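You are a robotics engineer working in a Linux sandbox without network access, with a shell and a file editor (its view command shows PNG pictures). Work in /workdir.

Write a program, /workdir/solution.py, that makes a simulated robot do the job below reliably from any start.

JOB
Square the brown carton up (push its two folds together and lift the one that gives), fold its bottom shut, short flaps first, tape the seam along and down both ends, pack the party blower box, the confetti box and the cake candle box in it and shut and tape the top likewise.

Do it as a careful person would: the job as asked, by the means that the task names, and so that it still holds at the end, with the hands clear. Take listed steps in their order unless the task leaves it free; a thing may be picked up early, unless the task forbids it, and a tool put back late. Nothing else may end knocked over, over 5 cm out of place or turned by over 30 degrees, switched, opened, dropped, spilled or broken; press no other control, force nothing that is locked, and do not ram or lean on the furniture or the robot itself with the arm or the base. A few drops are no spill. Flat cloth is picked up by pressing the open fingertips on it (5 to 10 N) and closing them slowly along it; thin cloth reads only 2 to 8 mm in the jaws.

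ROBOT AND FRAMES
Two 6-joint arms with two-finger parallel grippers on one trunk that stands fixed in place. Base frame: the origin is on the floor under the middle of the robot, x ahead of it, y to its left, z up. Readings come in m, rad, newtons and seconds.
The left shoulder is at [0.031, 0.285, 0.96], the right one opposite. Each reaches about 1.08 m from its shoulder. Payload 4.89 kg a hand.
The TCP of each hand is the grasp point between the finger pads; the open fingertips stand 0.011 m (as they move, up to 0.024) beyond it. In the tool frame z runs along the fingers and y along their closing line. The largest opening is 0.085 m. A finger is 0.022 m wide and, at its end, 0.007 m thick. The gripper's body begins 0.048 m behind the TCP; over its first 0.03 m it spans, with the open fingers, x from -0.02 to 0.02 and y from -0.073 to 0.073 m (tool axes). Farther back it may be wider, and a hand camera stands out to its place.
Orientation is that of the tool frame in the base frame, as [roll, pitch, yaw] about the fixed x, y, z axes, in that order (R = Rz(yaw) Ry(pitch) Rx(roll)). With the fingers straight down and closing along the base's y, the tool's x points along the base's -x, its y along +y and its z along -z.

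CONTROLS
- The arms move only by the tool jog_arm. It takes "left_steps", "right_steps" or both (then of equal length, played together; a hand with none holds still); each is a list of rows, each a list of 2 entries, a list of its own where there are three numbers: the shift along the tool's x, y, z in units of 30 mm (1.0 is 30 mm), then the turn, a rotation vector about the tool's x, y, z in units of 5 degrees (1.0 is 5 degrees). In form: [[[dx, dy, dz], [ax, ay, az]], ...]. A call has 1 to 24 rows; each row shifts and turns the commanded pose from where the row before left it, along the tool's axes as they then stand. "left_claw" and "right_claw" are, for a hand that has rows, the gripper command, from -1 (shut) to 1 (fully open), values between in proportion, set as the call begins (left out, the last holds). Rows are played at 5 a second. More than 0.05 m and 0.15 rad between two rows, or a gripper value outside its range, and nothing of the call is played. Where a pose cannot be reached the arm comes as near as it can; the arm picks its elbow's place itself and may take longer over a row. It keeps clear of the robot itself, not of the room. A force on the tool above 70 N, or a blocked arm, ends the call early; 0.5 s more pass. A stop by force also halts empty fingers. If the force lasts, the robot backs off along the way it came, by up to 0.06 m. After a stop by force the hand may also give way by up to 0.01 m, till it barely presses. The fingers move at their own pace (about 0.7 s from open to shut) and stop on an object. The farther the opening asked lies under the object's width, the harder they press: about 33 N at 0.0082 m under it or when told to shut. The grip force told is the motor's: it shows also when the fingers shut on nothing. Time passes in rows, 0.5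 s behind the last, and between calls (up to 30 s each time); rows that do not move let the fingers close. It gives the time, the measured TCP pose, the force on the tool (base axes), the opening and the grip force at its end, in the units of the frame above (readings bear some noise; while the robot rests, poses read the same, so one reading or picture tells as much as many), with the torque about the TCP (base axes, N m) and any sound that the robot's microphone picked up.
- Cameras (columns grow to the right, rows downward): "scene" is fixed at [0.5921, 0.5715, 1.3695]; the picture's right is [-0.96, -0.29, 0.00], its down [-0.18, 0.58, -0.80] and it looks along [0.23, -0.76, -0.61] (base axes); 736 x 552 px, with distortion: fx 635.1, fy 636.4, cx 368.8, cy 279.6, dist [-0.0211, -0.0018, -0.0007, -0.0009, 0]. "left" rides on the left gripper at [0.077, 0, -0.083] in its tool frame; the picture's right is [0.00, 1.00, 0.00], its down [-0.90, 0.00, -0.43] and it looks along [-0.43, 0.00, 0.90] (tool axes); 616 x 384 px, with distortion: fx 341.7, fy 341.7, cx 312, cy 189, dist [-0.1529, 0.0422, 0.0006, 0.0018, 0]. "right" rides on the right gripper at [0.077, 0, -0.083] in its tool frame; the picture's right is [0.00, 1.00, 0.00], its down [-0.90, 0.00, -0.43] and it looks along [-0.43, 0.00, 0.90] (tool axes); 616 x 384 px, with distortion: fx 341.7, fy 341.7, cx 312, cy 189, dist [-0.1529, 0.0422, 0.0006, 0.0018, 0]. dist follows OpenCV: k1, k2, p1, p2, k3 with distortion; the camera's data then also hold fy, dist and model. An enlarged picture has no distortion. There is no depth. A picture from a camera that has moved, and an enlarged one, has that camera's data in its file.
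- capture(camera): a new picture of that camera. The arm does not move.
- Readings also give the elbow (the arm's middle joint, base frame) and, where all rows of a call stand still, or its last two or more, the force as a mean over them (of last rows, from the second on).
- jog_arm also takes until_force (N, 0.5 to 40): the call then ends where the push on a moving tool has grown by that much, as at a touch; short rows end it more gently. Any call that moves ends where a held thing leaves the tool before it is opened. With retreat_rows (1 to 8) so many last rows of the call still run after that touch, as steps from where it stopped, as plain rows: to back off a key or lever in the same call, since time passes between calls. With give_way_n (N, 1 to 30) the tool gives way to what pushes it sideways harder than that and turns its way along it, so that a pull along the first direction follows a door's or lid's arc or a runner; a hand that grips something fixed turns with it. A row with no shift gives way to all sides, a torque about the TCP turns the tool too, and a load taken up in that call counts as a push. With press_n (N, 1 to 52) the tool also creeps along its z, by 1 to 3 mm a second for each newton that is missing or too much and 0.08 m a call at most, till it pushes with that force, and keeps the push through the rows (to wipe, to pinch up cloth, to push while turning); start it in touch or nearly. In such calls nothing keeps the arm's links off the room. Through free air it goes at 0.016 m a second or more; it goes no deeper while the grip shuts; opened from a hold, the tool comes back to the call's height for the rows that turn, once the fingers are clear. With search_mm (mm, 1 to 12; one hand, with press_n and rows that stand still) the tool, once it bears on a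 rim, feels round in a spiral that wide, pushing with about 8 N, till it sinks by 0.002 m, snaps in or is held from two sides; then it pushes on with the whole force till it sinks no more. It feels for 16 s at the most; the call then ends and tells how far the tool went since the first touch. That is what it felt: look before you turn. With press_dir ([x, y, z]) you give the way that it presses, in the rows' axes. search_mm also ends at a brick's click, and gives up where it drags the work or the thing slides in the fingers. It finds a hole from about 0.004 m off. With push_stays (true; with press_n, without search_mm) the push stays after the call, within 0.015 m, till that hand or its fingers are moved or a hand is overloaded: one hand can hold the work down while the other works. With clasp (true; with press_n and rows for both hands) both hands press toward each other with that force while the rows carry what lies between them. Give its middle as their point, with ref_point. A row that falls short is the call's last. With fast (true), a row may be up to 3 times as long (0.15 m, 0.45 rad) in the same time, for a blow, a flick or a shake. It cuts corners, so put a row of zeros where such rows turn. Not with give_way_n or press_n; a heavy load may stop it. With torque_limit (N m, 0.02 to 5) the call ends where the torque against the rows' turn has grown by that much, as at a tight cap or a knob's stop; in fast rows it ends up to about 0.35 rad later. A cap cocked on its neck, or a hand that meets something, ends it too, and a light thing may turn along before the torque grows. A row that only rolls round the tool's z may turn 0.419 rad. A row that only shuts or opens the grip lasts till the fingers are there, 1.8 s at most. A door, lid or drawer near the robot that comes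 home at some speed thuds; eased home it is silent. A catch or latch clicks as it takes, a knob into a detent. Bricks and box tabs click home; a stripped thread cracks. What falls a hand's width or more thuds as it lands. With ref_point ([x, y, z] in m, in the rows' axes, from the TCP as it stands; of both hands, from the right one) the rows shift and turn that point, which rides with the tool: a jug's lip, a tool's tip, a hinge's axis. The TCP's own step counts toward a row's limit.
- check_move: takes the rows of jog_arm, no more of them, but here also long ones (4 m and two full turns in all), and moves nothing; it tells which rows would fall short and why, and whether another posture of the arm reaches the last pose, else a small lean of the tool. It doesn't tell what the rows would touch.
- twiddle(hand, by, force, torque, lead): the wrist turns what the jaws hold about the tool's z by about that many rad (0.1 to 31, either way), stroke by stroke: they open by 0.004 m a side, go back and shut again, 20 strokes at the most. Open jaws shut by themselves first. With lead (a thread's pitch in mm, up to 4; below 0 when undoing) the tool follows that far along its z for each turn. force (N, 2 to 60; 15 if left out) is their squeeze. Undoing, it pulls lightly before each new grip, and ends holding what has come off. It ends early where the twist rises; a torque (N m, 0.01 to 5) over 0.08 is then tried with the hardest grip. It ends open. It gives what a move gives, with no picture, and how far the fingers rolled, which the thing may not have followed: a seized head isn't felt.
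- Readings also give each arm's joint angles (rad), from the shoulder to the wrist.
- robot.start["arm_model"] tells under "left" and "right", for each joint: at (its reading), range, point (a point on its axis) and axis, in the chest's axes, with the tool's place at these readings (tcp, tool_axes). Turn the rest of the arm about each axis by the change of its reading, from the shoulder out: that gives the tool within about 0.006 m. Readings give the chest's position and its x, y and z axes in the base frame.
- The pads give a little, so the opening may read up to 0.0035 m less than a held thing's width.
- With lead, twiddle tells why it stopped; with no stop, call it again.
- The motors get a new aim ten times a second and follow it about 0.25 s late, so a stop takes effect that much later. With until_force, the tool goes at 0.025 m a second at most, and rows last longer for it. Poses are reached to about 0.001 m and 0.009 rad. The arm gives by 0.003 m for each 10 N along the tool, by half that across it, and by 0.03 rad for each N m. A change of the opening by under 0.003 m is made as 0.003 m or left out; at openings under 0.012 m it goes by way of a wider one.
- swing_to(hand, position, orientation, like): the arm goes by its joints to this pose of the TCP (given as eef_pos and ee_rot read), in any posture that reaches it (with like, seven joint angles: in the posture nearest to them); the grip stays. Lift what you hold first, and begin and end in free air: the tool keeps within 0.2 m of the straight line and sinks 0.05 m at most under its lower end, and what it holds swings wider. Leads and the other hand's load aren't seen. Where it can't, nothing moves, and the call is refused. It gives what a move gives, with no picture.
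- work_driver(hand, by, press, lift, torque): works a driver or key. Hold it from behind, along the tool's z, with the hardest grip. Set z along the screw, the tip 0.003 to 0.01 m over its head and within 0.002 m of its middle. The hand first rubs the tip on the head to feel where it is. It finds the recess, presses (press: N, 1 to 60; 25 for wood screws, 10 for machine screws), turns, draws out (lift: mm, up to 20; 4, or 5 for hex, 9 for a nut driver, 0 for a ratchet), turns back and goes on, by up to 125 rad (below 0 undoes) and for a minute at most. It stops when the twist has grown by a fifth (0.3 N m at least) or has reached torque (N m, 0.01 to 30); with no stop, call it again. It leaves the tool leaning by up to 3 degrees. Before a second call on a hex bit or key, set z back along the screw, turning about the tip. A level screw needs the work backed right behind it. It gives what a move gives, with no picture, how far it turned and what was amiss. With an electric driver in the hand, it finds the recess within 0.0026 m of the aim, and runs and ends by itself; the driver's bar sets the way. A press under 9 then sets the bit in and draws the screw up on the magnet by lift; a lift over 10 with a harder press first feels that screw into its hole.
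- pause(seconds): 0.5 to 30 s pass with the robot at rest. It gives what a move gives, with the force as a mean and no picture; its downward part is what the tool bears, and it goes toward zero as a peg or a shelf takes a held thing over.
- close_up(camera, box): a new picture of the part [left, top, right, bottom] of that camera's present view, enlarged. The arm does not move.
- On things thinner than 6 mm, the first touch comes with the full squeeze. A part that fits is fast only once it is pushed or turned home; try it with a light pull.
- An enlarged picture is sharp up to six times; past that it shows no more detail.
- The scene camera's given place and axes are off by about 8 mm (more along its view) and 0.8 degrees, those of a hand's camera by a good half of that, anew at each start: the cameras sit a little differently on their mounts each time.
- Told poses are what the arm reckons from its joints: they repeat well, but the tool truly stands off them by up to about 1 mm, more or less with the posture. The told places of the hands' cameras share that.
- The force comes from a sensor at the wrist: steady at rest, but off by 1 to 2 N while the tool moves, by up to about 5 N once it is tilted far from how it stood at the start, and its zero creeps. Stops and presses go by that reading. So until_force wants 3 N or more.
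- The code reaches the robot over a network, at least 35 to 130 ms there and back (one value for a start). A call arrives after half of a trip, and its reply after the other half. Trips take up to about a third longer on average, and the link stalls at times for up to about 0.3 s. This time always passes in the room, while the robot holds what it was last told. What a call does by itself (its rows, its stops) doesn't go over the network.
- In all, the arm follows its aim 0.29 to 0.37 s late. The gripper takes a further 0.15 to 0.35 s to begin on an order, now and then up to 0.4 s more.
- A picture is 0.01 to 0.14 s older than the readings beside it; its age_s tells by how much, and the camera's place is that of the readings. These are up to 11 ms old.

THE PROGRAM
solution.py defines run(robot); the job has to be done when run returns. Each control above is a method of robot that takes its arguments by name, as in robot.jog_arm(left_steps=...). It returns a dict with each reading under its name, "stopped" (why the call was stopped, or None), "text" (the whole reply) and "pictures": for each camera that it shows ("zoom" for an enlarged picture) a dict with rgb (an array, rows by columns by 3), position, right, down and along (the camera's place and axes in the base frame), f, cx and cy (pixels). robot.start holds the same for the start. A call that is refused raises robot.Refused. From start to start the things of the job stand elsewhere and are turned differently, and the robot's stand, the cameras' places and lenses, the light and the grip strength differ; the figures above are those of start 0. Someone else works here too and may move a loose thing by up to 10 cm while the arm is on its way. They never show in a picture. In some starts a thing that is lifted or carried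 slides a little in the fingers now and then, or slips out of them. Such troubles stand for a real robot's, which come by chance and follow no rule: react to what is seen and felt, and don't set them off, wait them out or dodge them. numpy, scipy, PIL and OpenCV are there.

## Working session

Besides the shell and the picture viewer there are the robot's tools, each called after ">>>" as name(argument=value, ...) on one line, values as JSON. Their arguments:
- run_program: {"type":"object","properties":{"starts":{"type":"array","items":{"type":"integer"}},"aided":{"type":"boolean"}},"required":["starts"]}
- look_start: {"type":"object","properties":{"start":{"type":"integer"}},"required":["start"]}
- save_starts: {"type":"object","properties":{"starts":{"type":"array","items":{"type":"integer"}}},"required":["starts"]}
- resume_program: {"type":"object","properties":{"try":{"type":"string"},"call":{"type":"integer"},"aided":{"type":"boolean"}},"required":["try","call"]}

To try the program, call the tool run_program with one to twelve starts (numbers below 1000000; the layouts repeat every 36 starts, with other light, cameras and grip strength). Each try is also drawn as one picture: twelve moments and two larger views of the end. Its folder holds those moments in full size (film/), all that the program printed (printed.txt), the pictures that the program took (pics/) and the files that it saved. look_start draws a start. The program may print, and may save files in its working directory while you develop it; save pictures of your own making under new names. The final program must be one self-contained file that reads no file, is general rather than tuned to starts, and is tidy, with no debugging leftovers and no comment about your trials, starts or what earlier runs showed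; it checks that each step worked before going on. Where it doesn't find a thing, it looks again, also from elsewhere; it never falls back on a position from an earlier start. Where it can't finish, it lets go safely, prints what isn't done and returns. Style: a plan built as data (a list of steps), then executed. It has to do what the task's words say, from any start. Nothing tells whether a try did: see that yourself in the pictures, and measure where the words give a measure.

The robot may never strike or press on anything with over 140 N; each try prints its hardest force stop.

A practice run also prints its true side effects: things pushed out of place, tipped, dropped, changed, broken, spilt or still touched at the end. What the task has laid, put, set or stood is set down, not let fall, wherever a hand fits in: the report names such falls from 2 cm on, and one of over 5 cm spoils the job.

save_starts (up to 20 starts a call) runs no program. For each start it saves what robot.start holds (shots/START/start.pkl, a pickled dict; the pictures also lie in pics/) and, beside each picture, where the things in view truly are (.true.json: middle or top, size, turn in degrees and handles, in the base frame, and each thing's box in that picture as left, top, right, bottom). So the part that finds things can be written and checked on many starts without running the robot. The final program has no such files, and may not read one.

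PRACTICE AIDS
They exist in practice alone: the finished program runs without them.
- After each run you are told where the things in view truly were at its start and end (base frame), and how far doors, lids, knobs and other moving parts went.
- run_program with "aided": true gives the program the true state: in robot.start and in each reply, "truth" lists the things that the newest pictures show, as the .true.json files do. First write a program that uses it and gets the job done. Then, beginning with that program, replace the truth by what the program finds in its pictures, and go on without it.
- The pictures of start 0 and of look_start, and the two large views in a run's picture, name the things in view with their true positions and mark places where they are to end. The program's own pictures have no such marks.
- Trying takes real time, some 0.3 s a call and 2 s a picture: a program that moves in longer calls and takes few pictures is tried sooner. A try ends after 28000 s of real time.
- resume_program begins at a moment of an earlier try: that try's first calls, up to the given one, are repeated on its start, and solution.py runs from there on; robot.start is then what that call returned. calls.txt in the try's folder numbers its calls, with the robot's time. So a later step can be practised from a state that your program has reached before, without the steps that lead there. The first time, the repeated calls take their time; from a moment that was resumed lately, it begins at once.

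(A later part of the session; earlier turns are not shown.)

View /workdir/v/starts0.jpg

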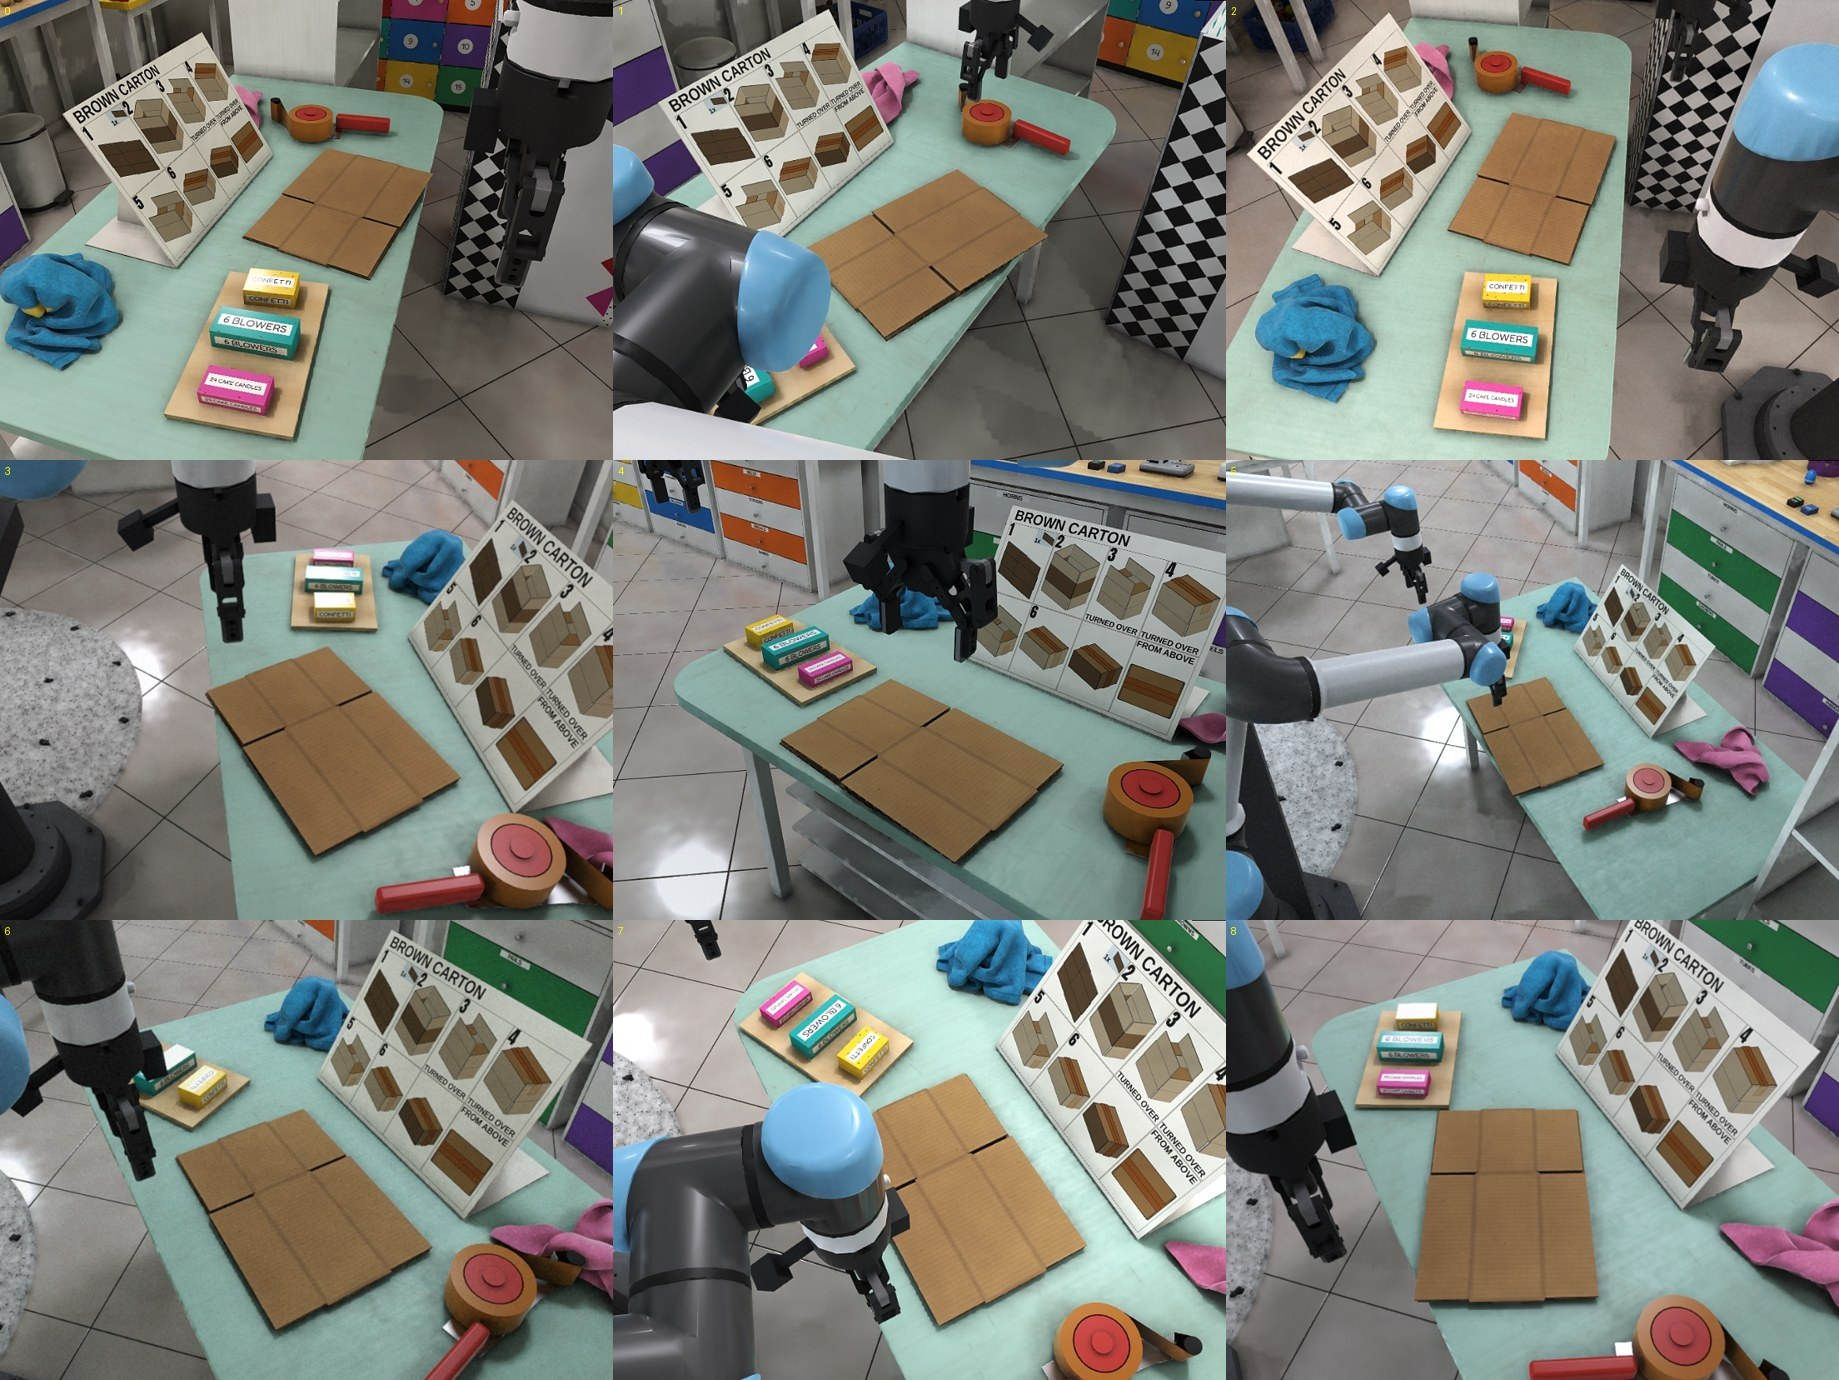

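View /workdir/v/starts1.jpg

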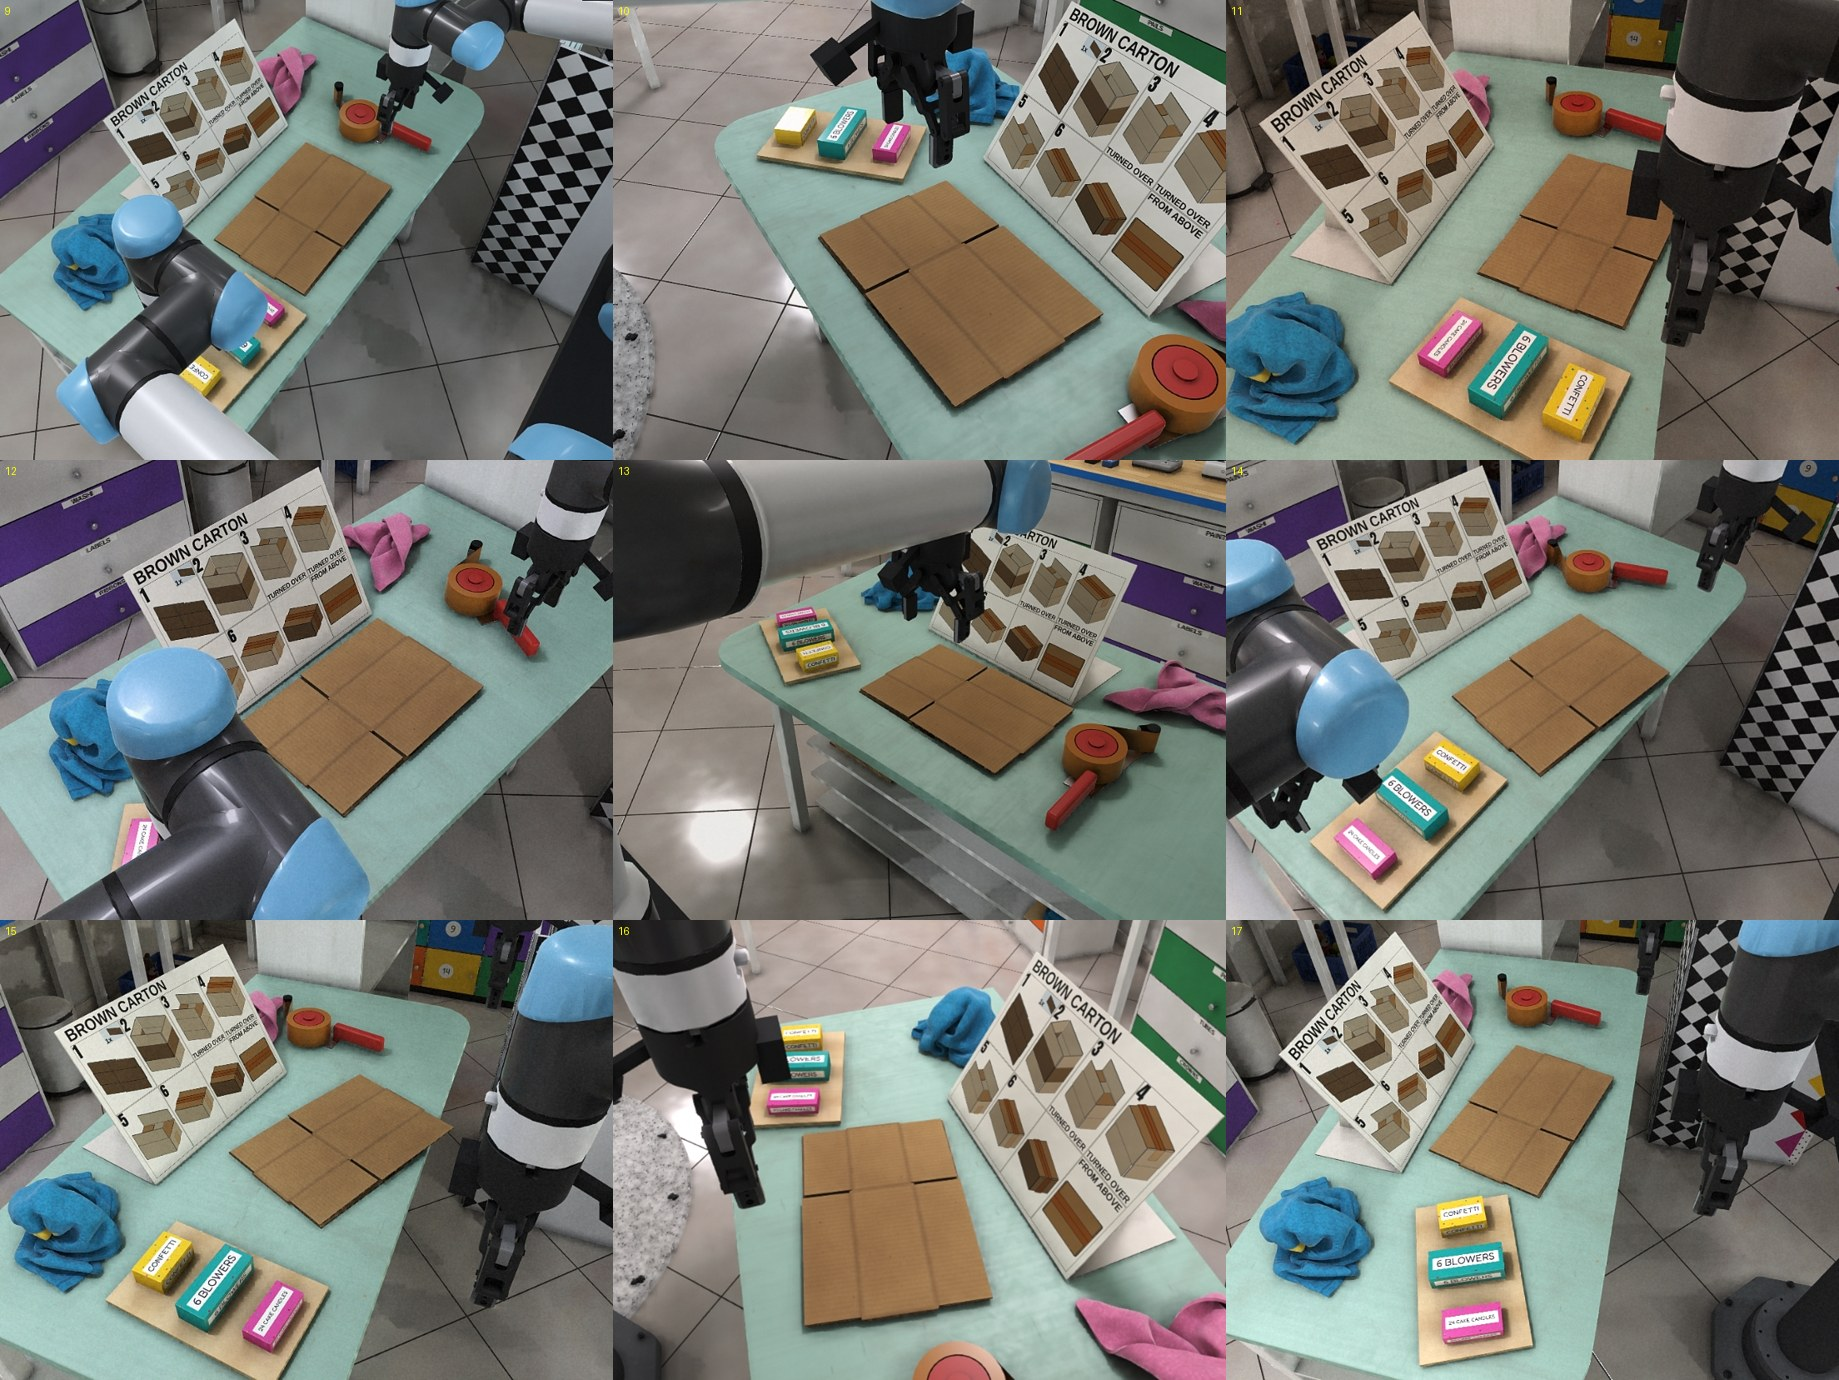

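```bash
cd /workdir; python3 - <<'E'
import json,glob,collections
names=collections.defaultdict(list)
for s in range(36):
  for c in ['scene','left','right']:
    d=json.load(open(f'shots/{s}/pics/000_{c}.true.json'))
    for t in d['things']:
        names[t['name']].append((s,t))
for n,v in names.items():
    print(n,len(v))
    pref=[x for x in v if x[0] in (9,31)]
    s,t=(pref or v)[0]
    print('    ',s,{k:x for k,x in t.items() if k not in('box','name')})
E
```

```text
brown carton 105
     9 {'centre': [0.78, -0.185, 0.742], 'size': [0.22, 0.101, 0.004], 'yaw': -90.0, 'tilt': 0, 'foot_top_z': [0.74, 0.743]}
party blower box 108
     9 {'centre': [0.714, 0.096, 0.768], 'size': [0.12, 0.05, 0.035], 'yaw': -5.0, 'tilt': 0, 'foot_top_z': [0.751, 0.786]}
brown carton inside 108
     9 {'top': [0.735, -0.185, 0.818], 'size': [0.208, 0.138], 'yaw': -90.0}
confetti box 108
     9 {'centre': [0.719, 0.191, 0.767], 'size': [0.08, 0.052, 0.032], 'yaw': -1.0, 'tilt': 0, 'foot_top_z': [0.751, 0.783]}
cake candle box 108
     9 {'centre': [0.709, 0.001, 0.763], 'size': [0.09, 0.045, 0.024], 'yaw': -5.0, 'tilt': 0, 'foot_top_z': [0.751, 0.775]}
brown carton back bottom flap 108
     9 {'centre': [0.691, -0.335, 0.751], 'handles': [[0.661, -0.371, 0.751]], 'moves': 'turns', 'axis': [0.0, -1.0, 0.0], 'pivot': [0.729, -0.335, 0.751], 'now': 0.0, 'shut_open': [90.0, 0.0]}
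brown carton back wall 108
     9 {'centre': [0.78, -0.335, 0.751], 'moves': 'turns', 'axis': [-1.0, 0.0, 0.0], 'pivot': [0.78, -0.445, 0.749], 'now': 178.0, 'shut_open': [90.0, 0.0]}
brown carton front bottom flap 108
     9 {'centre': [0.691, -0.185, 0.742], 'handles': [[0.661, -0.149, 0.742]], 'moves': 'turns', 'axis': [0.0, 1.0, 0.0], 'pivot': [0.729, -0.185, 0.742], 'now': 0.0, 'shut_open': [90.0, 0.0]}
brown carton left bottom flap 108
     9 {'centre': [0.695, -0.15, 0.748], 'handles': [[0.665, -0.174, 0.749]], 'moves': 'turns', 'axis': [0.0, -1.0, 0.03], 'pivot': [0.733, -0.15, 0.748], 'now': 0.0, 'shut_open': [90.0, 0.0]}
order board 93
     9 {'centre': [0.714, 0.096, 0.745], 'size': [0.17, 0.28, 0.011], 'yaw': -3.0, 'tilt': 0, 'foot_top_z': [0.74, 0.751]}
brown carton back top flap 102
     9 {'centre': [0.869, -0.335, 0.751], 'handles': [[0.899, -0.335, 0.751]], 'moves': 'turns', 'axis': [0.0, 1.0, 0.0], 'pivot': [0.831, -0.335, 0.751], 'now': 0.0, 'shut_open': [90.0, 0.0]}
brown carton right bottom flap 72
     31 {'centre': [0.695, -0.37, 0.744], 'handles': [[0.665, -0.346, 0.744]], 'moves': 'turns', 'axis': [0.0, 1.0, -0.03], 'pivot': [0.733, -0.37, 0.744], 'now': -0.0, 'shut_open': [90.0, 0.0]}
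red tape gun 48
     9 {'centre': [0.791, -0.58, 0.769], 'size': [0.307, 0.125, 0.058], 'yaw': 0.0, 'tilt': 0, 'foot_top_z': [0.74, 0.798], 'handles': [[0.697, -0.597, 0.769]]}
brown carton front top flap 66
     9 {'centre': [0.869, -0.185, 0.742], 'handles': [[0.899, -0.185, 0.742]], 'moves': 'turns', 'axis': [0.0, -1.0, 0.0], 'pivot': [0.831, -0.185, 0.742], 'now': 0.0, 'shut_open': [90.0, 0.0]}
brown carton left wall 96
     9 {'centre': [0.78, -0.15, 0.748], 'moves': 'turns', 'axis': [-1.0, 0.0, 0.0], 'pivot': [0.78, -0.225, 0.749], 'now': 2.0, 'shut_open': [90.0, 0.0]}
brown carton left top flap 42
     9 {'centre': [0.865, -0.15, 0.748], 'handles': [[0.895, -0.15, 0.748]], 'moves': 'turns', 'axis': [0.0, 1.0, -0.03], 'pivot': [0.827, -0.15, 0.748], 'now': 0.0, 'shut_open': [90.0, 0.0]}
brown carton right wall 57
     31 {'centre': [0.78, -0.371, 0.744], 'moves': 'turns', 'axis': [-1.0, 0.0, 0.0], 'pivot': [0.78, -0.295, 0.743], 'now': 2.0, 'shut_open': [90.0, 0.0]}
brown carton right top flap 51
     31 {'centre': [0.865, -0.37, 0.744], 'handles': [[0.895, -0.37, 0.744]], 'moves': 'turns', 'axis': [0.0, -1.0, 0.03], 'pivot': [0.827, -0.37, 0.744], 'now': -0.0, 'shut_open': [90.0, 0.0]}
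```

>>> look_start(start=9)

```text
time: 0.0
left_eef_pos: [0.6599, 0.2239, 1.0413]
left_ee_rot: [3.142, 0.0, 3.141]
left_wrist_force: [0.0, 0.0, 0.0]
left_torque: [0.0, 0.0, 0.0]
left_grip_width: 0.0853
left_gripper_force: 0.1
left_joint angles: [0.101, 0.318, 0.0, 1.459, 1.777, 1.571, 0.101]
left_elbow: [0.1921, 0.399, 1.364]
right_eef_pos: [0.6535, -0.4037, 1.0099]
right_ee_rot: [3.142, 0.0, -3.14]
right_wrist_force: [0.0, 0.0, 0.0]
right_torque: [0.0, 0.0, 0.0]
right_grip_width: 0.0853
right_gripper_force: 0.1
right_joint angles: [-0.201, 0.251, 0.0, 1.63, 1.881, 1.571, -0.202]
right_elbow: [0.1651, -0.4341, 1.372]
chest position: [0.0001, -0.0001, 0.9599]
chest axes: [[1.0, 0.0, 0.0], [0.0, 1.0, 0.0], [0.0, 0.0, 1.0]]
pictures: runs/003_start9/pics/000_scene.png, runs/003_start9/pics/000_right.png, runs/003_start9/pics/000_left.png
```

```bash
mkdir -p /workdir/dev && cd /workdir/dev && cat > lib0.py <<'E'
import numpy as np, cv2, time
from scipy.spatial.transform import Rotation as Rot
np.set_printoptions(precision=4, suppress=True, linewidth=200)
def unit(v):
    v=np.asarray(v,float); return v/np.linalg.norm(v)
def frame(z,y=None,x=None):
    z=unit(z)
    if y is not None:
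        y=np.asarray(y,float); y=unit(y-z*(y@z)); x=np.cross(y,z)
    else:
        x=np.asarray(x,float); x=unit(x-z*(x@z)); y=np.cross(z,x)
    return np.column_stack([x,y,z])
class Bot:
    def __init__(s,robot):
        s.r=robot; s.last=robot.start
    def pose(s,h):
        return np.array(s.last[h+'_eef_pos']),Rot.from_euler('xyz',s.last[h+'_ee_rot']).as_matrix()
    def show(s,tag=''):
        l=s.last
        print(tag,'t=%.1f'%l['time'],l.get('stopped'))
        for h in('left','right'):
            print('   ',h,l[h+'_eef_pos'],l[h+'_ee_rot'],'F',l[h+'_wrist_force'],'T',l[h+'_torque'],'w',l[h+'_grip_width'],l[h+'_gripper_force'])
    def goto(s,step=0.04,ang=0.13,claws={},opts={},**t):
        n=1;P={}
        for h,(p,R) in t.items():
            p0,R0=s.pose(h)
            rv=Rot.from_matrix(R0.T@R).as_rotvec()
            n=max(n,int(np.ceil(np.linalg.norm(p-p0)/step)),int(np.ceil(np.linalg.norm(rv)/ang)))
            P[h]=(p0,R0,np.array(p)-p0,rv)
        rows={}
        for h,(p0,R0,d,rv) in P.items():
            rows[h]=[[((R0@Rot.from_rotvec(rv*i/n).as_matrix()).T@d/n/0.03).tolist(),(np.degrees(rv)/n/5).tolist()] for i in range(n)]
        for k in range(0,n,24):
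            a={h+'_steps':rows[h][k:k+24] for h in rows}
            a.update({h+'_claw':c for h,c in claws.items()})
            s.last=s.r.jog_arm(**a,**opts)
            if s.last['stopped']: break
        return s.last
E
cat > e1.py <<'E'
def run(robot):
    b=Bot(robot)
    print(robot.start.get('truth'))
    D=frame([0,0,-1],y=[0,1,0])
    r=b.goto(right=([0.80,-0.58,1.0],D),left=([0.70,0.25,1.1],D))
    print(r.keys()); print(r['text']); print(r['pictures'].keys())
    c=robot.capture(camera='right'); print(c.keys(),c['text'])
    b.goto(right=([0.80,-0.58,0.88],D)); b.show()
    robot.capture(camera='right')
    b.goto(right=([0.90,-0.58,0.86],D)); b.show()
    robot.capture(camera='right')
    # camera straight down
    S=frame([0,0,-1],y=[0,1,0]); S=Rot.from_rotvec([0,np.radians(25.5),0]).as_matrix()@S
    b.goto(right=([0.85,-0.58,0.90],S)); b.show()
    robot.capture(camera='right')
    robot.close_up(camera='right',box=[208,0,408,190])
    robot.close_up(camera='right',box=[208,150,408,340])
    b.goto(right=([0.80,-0.58,1.0],D))
    # sign
    S=Rot.from_rotvec([0,np.radians(-35),0]).as_matrix()@D
    b.goto(right=([0.80,-0.20,1.0],S)); b.show()
    robot.capture(camera='right')
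    robot.close_up(camera='right',box=[108,20,508,300])
    robot.capture(camera='scene')
E
cat lib0.py e1.py > ../solution.py
```

```text
(no output)
```

>>> run_program(starts=[9], aided=true)

```text
start 9: the program ran to its end; ended at 12 s after 15 calls; force stops 0; side effects: none; picture: runs/004_start9/film.png
truly, at the start (base frame, m): brown carton middle [0.78, -0.185, 0.742], turned -90.0 degrees; party blower box middle [0.714, 0.096, 0.768], turned -5.0 degrees; brown carton inside top [0.735, -0.185, 0.818], turned -90.0 degrees; confetti box middle [0.719, 0.191, 0.767], turned -1.0 degrees; cake candle box middle [0.709, 0.001, 0.763], turned -5.0 degrees; brown carton back bottom flap middle [0.691, -0.335, 0.751], turned to 0.0 degrees (shut 90.0, open 0.0); brown carton back wall middle [0.78, -0.335, 0.751], turned to 178.0 degrees (shut 90.0, open 0.0); order board middle [0.714, 0.096, 0.745], turned -3.0 degrees; red tape gun middle [0.791, -0.58, 0.769], turned 0.0 degrees; brown carton back top flap middle [0.869, -0.335, 0.751], turned to 0.0 degrees (shut 90.0, open 0.0); brown carton front bottom flap middle [0.691, -0.185, 0.742], turned to 0.0 degrees (shut 90.0, open 0.0); brown carton left bottom flap middle [0.695, -0.15, 0.748], turned to 0.0 degrees (shut 90.0, open 0.0); brown carton left wall middle [0.78, -0.15, 0.748], turned to 2.0 degrees (shut 90.0, open 0.0); brown carton front top flap middle [0.869, -0.185, 0.742], turned to 0.0 degrees (shut 90.0, open 0.0); brown carton left top flap middle [0.865, -0.15, 0.748], turned to 0.0 degrees (shut 90.0, open 0.0)
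truly, at the end (base frame, m): brown carton middle [0.78, -0.185, 0.742], turned -90.0 degrees; party blower box middle [0.714, 0.096, 0.768], turned -5.0 degrees; brown carton inside top [0.735, -0.185, 0.818], turned -90.0 degrees; confetti box middle [0.719, 0.191, 0.767], turned -1.0 degrees; cake candle box middle [0.709, 0.001, 0.763], turned -5.0 degrees; brown carton left wall middle [0.78, -0.15, 0.748], turned to 2.0 degrees (shut 90.0, open 0.0); brown carton left top flap middle [0.865, -0.15, 0.748], turned to 0.0 degrees (shut 90.0, open 0.0); brown carton front top flap middle [0.869, -0.185, 0.742], turned to 0.0 degrees (shut 90.0, open 0.0); brown carton left bottom flap middle [0.695, -0.15, 0.748], turned to 0.0 degrees (shut 90.0, open 0.0); brown carton front bottom flap middle [0.691, -0.185, 0.742], turned to 0.0 degrees (shut 90.0, open 0.0); brown carton back wall middle [0.78, -0.335, 0.751], turned to 178.0 degrees (shut 90.0, open 0.0); brown carton back top flap middle [0.869, -0.335, 0.751], turned to 0.0 degrees (shut 90.0, open 0.0); brown carton back bottom flap middle [0.691, -0.335, 0.751], turned to 0.0 degrees (shut 90.0, open 0.0); carton leaflet middle [1.08, -0.26, 0.873], turned -90.0 degrees; order board middle [0.714, 0.096, 0.745], turned -3.0 degrees; red tape gun middle [0.791, -0.58, 0.769], turned 0.0 degrees
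truly, parts that move: brown carton back bottom flap turns from 90 (shut) to 0 (open) degrees: 0 at the start, 0 to 0 on the way, 0 at the end; brown carton back wall turns from 90 (shut) to 0 (open) degrees: 178 at the start, 178 to 178 on the way, 178 at the end; brown carton back top flap turns from 90 (shut) to 0 (open) degrees: 0 at the start, 0 to 0 on the way, 0 at the end; brown carton front bottom flap turns from 90 (shut) to 0 (open) degrees: 0 at the start, 0 to 0 on the way, 0 at the end; brown carton left bottom flap turns from 90 (shut) to 0 (open) degrees: 0 at the start, 0 to 0 on the way, 0 at the end; brown carton left wall turns from 90 (shut) to 0 (open) degrees: 2 at the start, 2 to 2 on the way, 2 at the end; brown carton front top flap turns from 90 (shut) to 0 (open) degrees: 0 at the start, 0 to 0 on the way, 0 at the end; brown carton left top flap turns from 90 (shut) to 0 (open) degrees: 0 at the start, 0 to 0 on the way, 0 at the end
5, -0.15, 0.748], 'handles': [[0.895, -0.15, 0.748]], 'moves': 'turns', 'axis': [0.0, 1.0, -0.03], 'pivot': [0.827, -0.15, 0.748], 'now': 0.0, 'shut_open': [90.0, 0.0]}]
dict_keys(['stopped', 'text', 'time', 'left_eef_pos', 'left_ee_rot', 'left_wrist_force', 'left_torque', 'left_grip_width', 'left_gripper_force', 'left_joint angles', 'left_elbow', 'right_eef_pos', 'right_ee_rot', 'right_wrist_force', 'right_torque', 'right_grip_width', 'right_gripper_force', 'right_joint angles', 'right_elbow', "left joints allow a turn about the tool's z of", "right joints allow a turn about the tool's z of", 'chest position', 'chest axes', 'truth', 'pictures'])
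time: 1.9
left_eef_pos: [0.6999, 0.2499, 1.0999]
left_ee_rot: [3.142, 0.0, 3.141]
left_wrist_force: [0.2, 0.2, 0.3]
left_torque: [-0.03, 0.04, -0.01]
left_grip_width: 0.0853
left_gripper_force: 0.1
left_joint angles: [0.056, 0.377, 0.0, 1.227, 1.604, 1.571, 0.056]
left_elbow: [0.2162, 0.404, 1.3551]
right_eef_pos: [0.8002, -0.5804, 0.9997]
right_ee_rot: [3.14, -0.001, -3.14]
right_wrist_force: [-0.3, 0.4, 0.7]
right_torque: [-0.06, -0.04, -0.01]
right_grip_width: 0.0853
right_gripper_force: 0.0
right_joint angles: [-0.393, 0.653, 0.0, 1.061, 1.71, 1.569, -0.393]
right_elbow: [0.3009, -0.5119, 1.2979]
left joints allow a turn about the tool's z of: [2.967, -2.967]
right joints allow a turn about the tool's z of: [3.316, -2.618]
chest position: [0.0001, 0.0, 0.9599]
chest axes: [[1.0, 0.0, 0.0], [0.0, 1.0, -0.0001], [0.0, 0.0001, 1.0]]
dict_keys([])
dict_keys(['stopped', 'text', 'taken', 'truth', 'pictures']) taken
 t=3.3 None
    left [0.6998, 0.2496, 1.1] [3.142, 0.0, 3.141] F [0.3, 0.1, 0.0] T [-0.02, 0.04, 0.01] w 0.0853 0.2
    right [0.8003, -0.5799, 0.8795] [3.14, -0.001, -3.14] F [0.5, 0.2, 0.8] T [-0.02, 0.08, 0.01] w 0.0853 0.0
 t=4.8 None
    left [0.6996, 0.2501, 1.1002] [3.142, 0.0, 3.141] F [0.0, -0.1, 0.3] T [0.02, 0.02, -0.01] w 0.0853 0.1
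    right [0.8997, -0.5801, 0.8602] [-3.141, -0.004, -3.14] F [0.1, -0.3, 0.9] T [0.04, 0.01, 0.01] w 0.0853 0.0
 t=6.5 None
    left [0.6997, 0.25, 1.1001] [3.142, 0.0, 3.141] F [0.1, -0.2, 0.3] T [0.02, 0.03, 0.0] w 0.0853 0.1
    right [0.8539, -0.58, 0.8943] [-3.135, -0.375, 3.134] F [0.2, 0.0, 0.2] T [0.03, -0.02, 0.01] w 0.0853 0.0
 t=11.2 None
    left [0.6999, 0.2499, 1.1] [3.142, 0.0, 3.141] F [-0.4, 0.0, -0.1] T [0.0, -0.06, 0.0] w 0.0853 0.1
    right [0.7995, -0.1998, 0.9977] [-3.138, 0.609, 3.141] F [-0.5, -0.4, 0.4] T [-0.02, 0.02, 0.01] w 0.0853 0.1
```

```bash
cd /workdir/runs/004_start9; ls . pics film; cat calls.txt; python3 - <<'E'
from PIL import Image
import glob
for f in sorted(glob.glob('pics/*.png')): print(f,Image.open(f).size)
E
```

```text
.:
calls.txt
film
film.png
pics
printed.txt
solution.py

film:
00_0s.png
01_0s.png
02_7s.png
03_7s.png
04_7s.png
05_7s.png
06_12s.png
07_12s.png
08_12s.png
09_12s.png
10_12s.png
11_12s.png

pics:
000_left.json
000_left.png
000_right.json
000_right.png
000_scene.json
000_scene.png
002_right.json
002_right.png
004_right.json
004_right.png
006_right.json
006_right.png
009_right.json
009_right.png
010_zoom.json
010_zoom.png
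011_zoom.json
011_zoom.png
014_right.json
014_right.png
015_zoom.json
015_zoom.png
016_scene.json
016_scene.png
1 1.9 s jog_arm
2 2.0 s capture
3 3.3 s jog_arm
4 3.4 s capture
5 4.8 s jog_arm
6 4.8 s capture
7 6.5 s jog_arm
8 6.6 s capture
9 6.7 s close_up
10 6.8 s close_up
11 8.5 s jog_arm
12 11.2 s jog_arm
13 11.3 s capture
14 11.4 s close_up
15 11.5 s capture
pics/000_left.png (616, 384)
pics/000_right.png (616, 384)
pics/000_scene.png (736, 552)
pics/002_right.png (616, 384)
pics/004_right.png (616, 384)
pics/006_right.png (616, 384)
pics/009_right.png (616, 384)
pics/010_zoom.png (616, 385)
pics/011_zoom.png (616, 385)
pics/014_right.png (616, 384)
pics/015_zoom.png (616, 385)
pics/016_scene.png (736, 552)
```

```bash
cd /workdir; cat > dev/mont.py <<'E'
import sys
from PIL import Image,ImageDraw
def mont(files,out,cols=3,w=616):
    ims=[Image.open(f).convert('RGB') for f in files]
    ims=[i.resize((w,int(i.height*w/i.width)),Image.LANCZOS) for i in ims]
    h=max(i.height for i in ims); rows=(len(ims)+cols-1)//cols
    M=Image.new('RGB',(cols*w,rows*h))
    for k,(i,f) in enumerate(zip(ims,files)):
        ImageDraw.Draw(i).text((4,4),f.split('/')[-1],fill=(255,255,0))
        M.paste(i,((k%cols)*w,(k//cols)*h))
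    M.save(out,quality=90)
if __name__=='__main__':
    mont(sys.argv[4:],sys.argv[1],int(sys.argv[2]),int(sys.argv[3]))
E
cd runs/004_start9/pics; python3 /workdir/dev/mont.py /workdir/v/a.jpg 2 800 002_right.png 004_right.png 006_right.png 009_right.png 010_zoom.png 015_zoom.png
```

```text
(no output)
```

View /workdir/v/a.jpg

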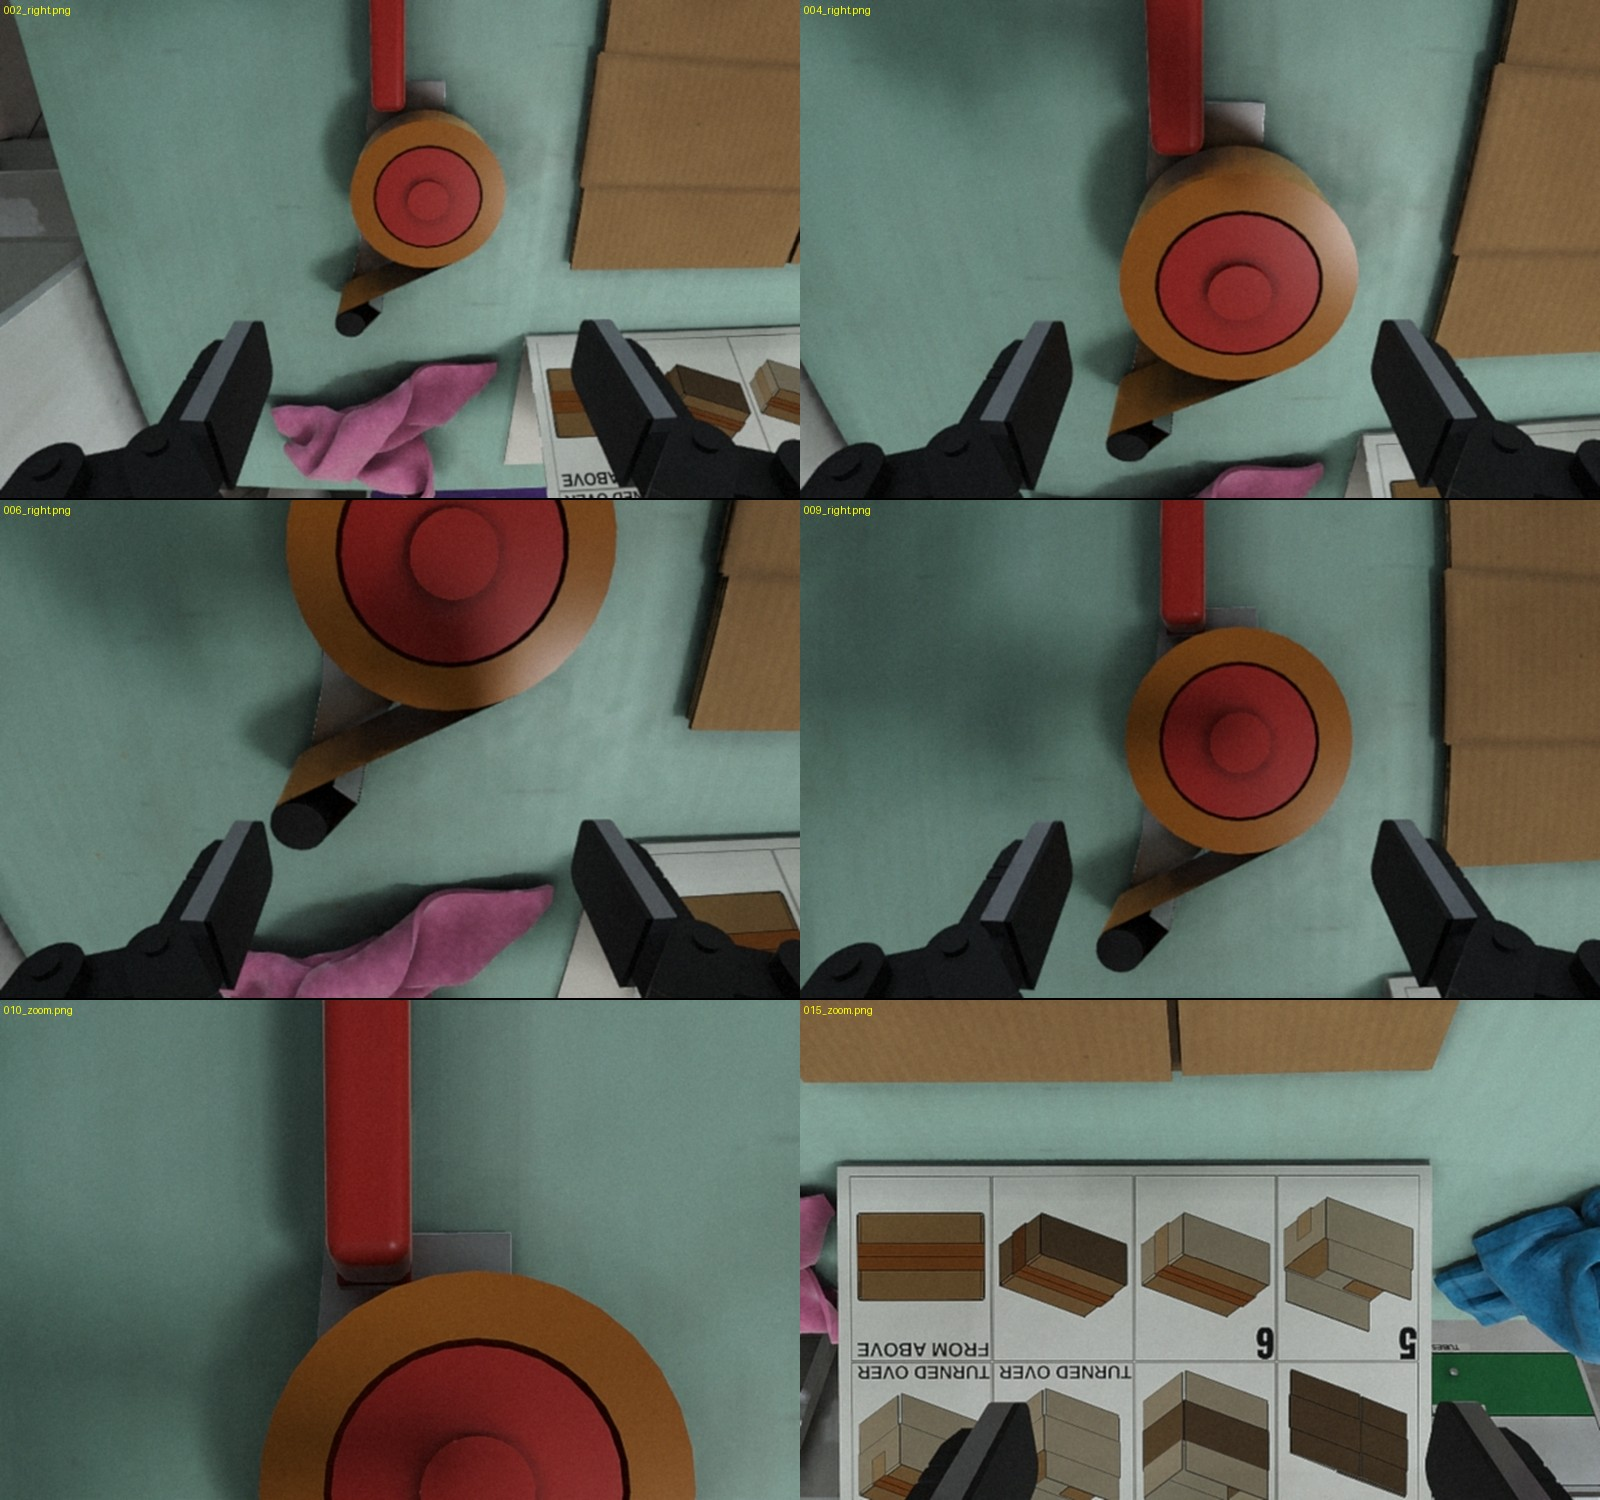

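```bash
cd /workdir/dev && cat >> lib0.py <<'E'
def proj(pic,P):
    P=np.atleast_2d(P)-pic['position']
    x=P@pic['right']/(P@pic['along']); y=P@pic['down']/(P@pic['along'])
    if pic.get('dist') is not None:
        k1,k2,p1,p2,k3=pic['dist']; r=x*x+y*y; g=1+k1*r+k2*r*r+k3*r**3
        x,y=x*g+2*p1*x*y+p2*(r+2*x*x), y*g+p1*(r+2*y*y)+2*p2*x*y
    return np.column_stack([pic['cx']+pic['f']*x,pic['cy']+pic.get('fy',pic['f'])*y])
def zoom(b,cam,P,half):
    pic=b.r.capture(camera=cam)['pictures'][cam]
    u,v=proj(pic,np.array(P))[0]
    H,W=pic['rgb'].shape[:2]
    box=[max(0,u-half),max(0,v-half*H/W),min(W,u+half),min(H,v+half*H/W)]
    return b.r.close_up(camera=cam,box=[int(x) for x in box])
def lookat(P,eye,up):
    # tool pose whose camera sits at eye and looks at P; picture right = up
    a=unit(np.array(P)-eye); r=unit(np.array(up)-a*(np.array(up)@a)); d=np.cross(a,r)
    Ct=np.column_stack([[0,1,0],[-0.903,0,-0.43],[-0.43,0,0.903]])
    R=Rot.from_matrix(np.column_stack([r,d,a])@Ct.T).as_matrix()
    return np.array(eye)-R@np.array([0.077,0,-0.083]),R
E
cat > e1.py <<'E'
def run(robot):
    b=Bot(robot)
    D=frame([0,0,-1],y=[0,1,0])
    N=[0.93,-0.61,0.77]
    b.goto(right=([0.80,-0.58,1.0],D),left=([0.60,0.35,1.1],D))
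    b.goto(right=lookat(N,np.array([0.93,-0.61,0.94]),[0,-1,0.001]) if 0 else lookat(N,np.array([0.90,-0.61,0.94]),[0,1,0])); b.show()
    zoom(b,'right',N,80)
    b.goto(right=([0.80,-0.58,1.0],D))
    b.goto(right=lookat(N,np.array([0.90,-0.45,0.93]),[1,0,0])); b.show()
    zoom(b,'right',N,80)
    b.goto(right=([0.80,-0.58,1.0],D))
    b.goto(right=lookat(N,np.array([0.85,-0.77,0.90]),[-1,0.5,0])); b.show()
    zoom(b,'right',N,80)
    zoom(b,'right',[0.8,-0.6,0.77],200)
    b.goto(right=([0.80,-0.58,1.0],D))
    b.goto(right=lookat([1.08,-0.26,0.90],np.array([0.72,-0.26,1.2]),[0,1,0])); b.show()
    zoom(b,'right',[1.08,-0.26,0.873],180)
    zoom(b,'right',[1.08,-0.16,0.93],90)
    zoom(b,'right',[1.08,-0.36,0.93],90)
E
cat lib0.py e1.py > ../solution.py
```

```text
(no output)
```

>>> run_program(starts=[9])

```text
start 9: the program ran to its end; ended at 21 s after 22 calls; force stops 0; side effects: none; picture: runs/005_start9/film.png
truly, at the start (base frame, m): brown carton middle [0.78, -0.185, 0.742], turned -90.0 degrees; party blower box middle [0.714, 0.096, 0.768], turned -5.0 degrees; brown carton inside top [0.735, -0.185, 0.818], turned -90.0 degrees; confetti box middle [0.719, 0.191, 0.767], turned -1.0 degrees; cake candle box middle [0.709, 0.001, 0.763], turned -5.0 degrees; brown carton back bottom flap middle [0.691, -0.335, 0.751], turned to 0.0 degrees (shut 90.0, open 0.0); brown carton back wall middle [0.78, -0.335, 0.751], turned to 178.0 degrees (shut 90.0, open 0.0); order board middle [0.714, 0.096, 0.745], turned -3.0 degrees; red tape gun middle [0.791, -0.58, 0.769], turned 0.0 degrees; brown carton back top flap middle [0.869, -0.335, 0.751], turned to 0.0 degrees (shut 90.0, open 0.0); brown carton front bottom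 flap middle [0.691, -0.185, 0.742], turned to 0.0 degrees (shut 90.0, open 0.0); brown carton left bottom flap middle [0.695, -0.15, 0.748], turned to 0.0 degrees (shut 90.0, open 0.0); brown carton left wall middle [0.78, -0.15, 0.748], turned to 2.0 degrees (shut 90.0, open 0.0); brown carton front top flap middle [0.869, -0.185, 0.742], turned to 0.0 degrees (shut 90.0, open 0.0); brown carton left top flap middle [0.865, -0.15, 0.748], turned to 0.0 degrees (shut 90.0, open 0.0)
truly, at the end (base frame, m): brown carton middle [0.78, -0.185, 0.742], turned -90.0 degrees; party blower box middle [0.714, 0.096, 0.768], turned -5.0 degrees; brown carton inside top [0.735, -0.185, 0.818], turned -90.0 degrees; confetti box middle [0.719, 0.191, 0.767], turned -1.0 degrees; cake candle box middle [0.709, 0.001, 0.763], turned -5.0 degrees; brown carton back top flap middle [0.869, -0.335, 0.751], turned to 0.0 degrees (shut 90.0, open 0.0); brown carton back wall middle [0.78, -0.335, 0.751], turned to 178.0 degrees (shut 90.0, open 0.0); carton leaflet middle [1.08, -0.26, 0.873], turned -90.0 degrees; brown carton front top flap middle [0.869, -0.185, 0.742], turned to 0.0 degrees (shut 90.0, open 0.0); brown carton left top flap middle [0.865, -0.15, 0.748], turned to 0.0 degrees (shut 90.0, open 0.0); brown carton left wall middle [0.78, -0.15, 0.748], turned to 2.0 degrees (shut 90.0, open 0.0); brown carton back bottom flap middle [0.691, -0.335, 0.751], turned to 0.0 degrees (shut 90.0, open 0.0); brown carton front bottom flap middle [0.691, -0.185, 0.742], turned to 0.0 degrees (shut 90.0, open 0.0); brown carton left bottom flap middle [0.695, -0.15, 0.748], turned to 0.0 degrees (shut 90.0, open 0.0)
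truly, parts that move: brown carton back bottom flap turns from 90 (shut) to 0 (open) degrees: 0 at the start, 0 to 0 on the way, 0 at the end; brown carton back wall turns from 90 (shut) to 0 (open) degrees: 178 at the start, 178 to 178 on the way, 178 at the end; brown carton back top flap turns from 90 (shut) to 0 (open) degrees: 0 at the start, 0 to 0 on the way, 0 at the end; brown carton front bottom flap turns from 90 (shut) to 0 (open) degrees: 0 at the start, 0 to 0 on the way, 0 at the end; brown carton left bottom flap turns from 90 (shut) to 0 (open) degrees: 0 at the start, 0 to 0 on the way, 0 at the end; brown carton left wall turns from 90 (shut) to 0 (open) degrees: 2 at the start, 2 to 2 on the way, 2 at the end; brown carton front top flap turns from 90 (shut) to 0 (open) degrees: 0 at the start, 0 to 0 on the way, 0 at the end; brown carton left top flap turns from 90 (shut) to 0 (open) degrees: 0 at the start, 0 to 0 on the way, 0 at the end
 t=3.9 None
    left [0.6, 0.3499, 1.1002] [3.142, 0.0, 3.141] F [0.4, -0.2, 0.1] T [0.02, 0.07, 0.0] w 0.0853 0.0
    right [0.902, -0.6006, 0.8898] [3.14, -0.178, 3.141] F [-0.3, 0.3, 0.4] T [-0.02, -0.05, 0.03] w 0.0853 0.1
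 t=8.9 None
    left [0.5999, 0.3498, 1.1004] [3.142, 0.0, 3.141] F [0.6, 0.2, -0.1] T [-0.04, 0.09, 0.0] w 0.0853 0.0
    right [0.9143, -0.5497, 0.8794] [3.044, 0.346, 1.632] F [-1.0, 0.1, 0.4] T [-0.03, -0.17, 0.02] w 0.0853 0.0
 t=15.0 None
    left [0.5999, 0.3499, 1.1004] [3.142, 0.0, 3.141] F [-0.4, -0.2, 0.4] T [0.03, -0.06, -0.01] w 0.0853 0.1
    right [0.8975, -0.6742, 0.8633] [3.14, 0.496, -2.039] F [0.9, 0.2, 1.0] T [-0.09, 0.21, 0.09] w 0.0853 0.1
 t=20.7 None
    left [0.5998, 0.35, 1.1003] [3.142, 0.0, 3.141] F [0.2, 0.0, 0.0] T [0.0, 0.03, 0.01] w 0.0853 0.0
    right [0.8254, -0.2602, 1.1571] [-3.142, 0.426, 3.138] F [-0.4, -0.9, 0.5] T [0.09, 0.0, 0.03] w 0.0853 0.0
```

```bash
cd /workdir/runs/005_start9/pics; ls *zoom.png; python3 /workdir/dev/mont.py /workdir/v/a.jpg 2 800 $(ls *zoom.png | head -4); python3 - <<'E'
from PIL import Image
import glob
fs=sorted(glob.glob('*zoom.png'))[4:]
M=Image.new('RGB',(1232,1155))
M.paste(Image.open(fs[0]).rotate(180).resize((1232,770),Image.LANCZOS),(0,0))
M.paste(Image.open(fs[1]).rotate(180),(0,770));M.paste(Image.open(fs[2]).rotate(180),(616,770))
M.save('/workdir/v/b.jpg',quality=90)
E
```

```text
004_zoom.png
009_zoom.png
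014_zoom.png
016_zoom.png
021_zoom.png
023_zoom.png
025_zoom.png
```

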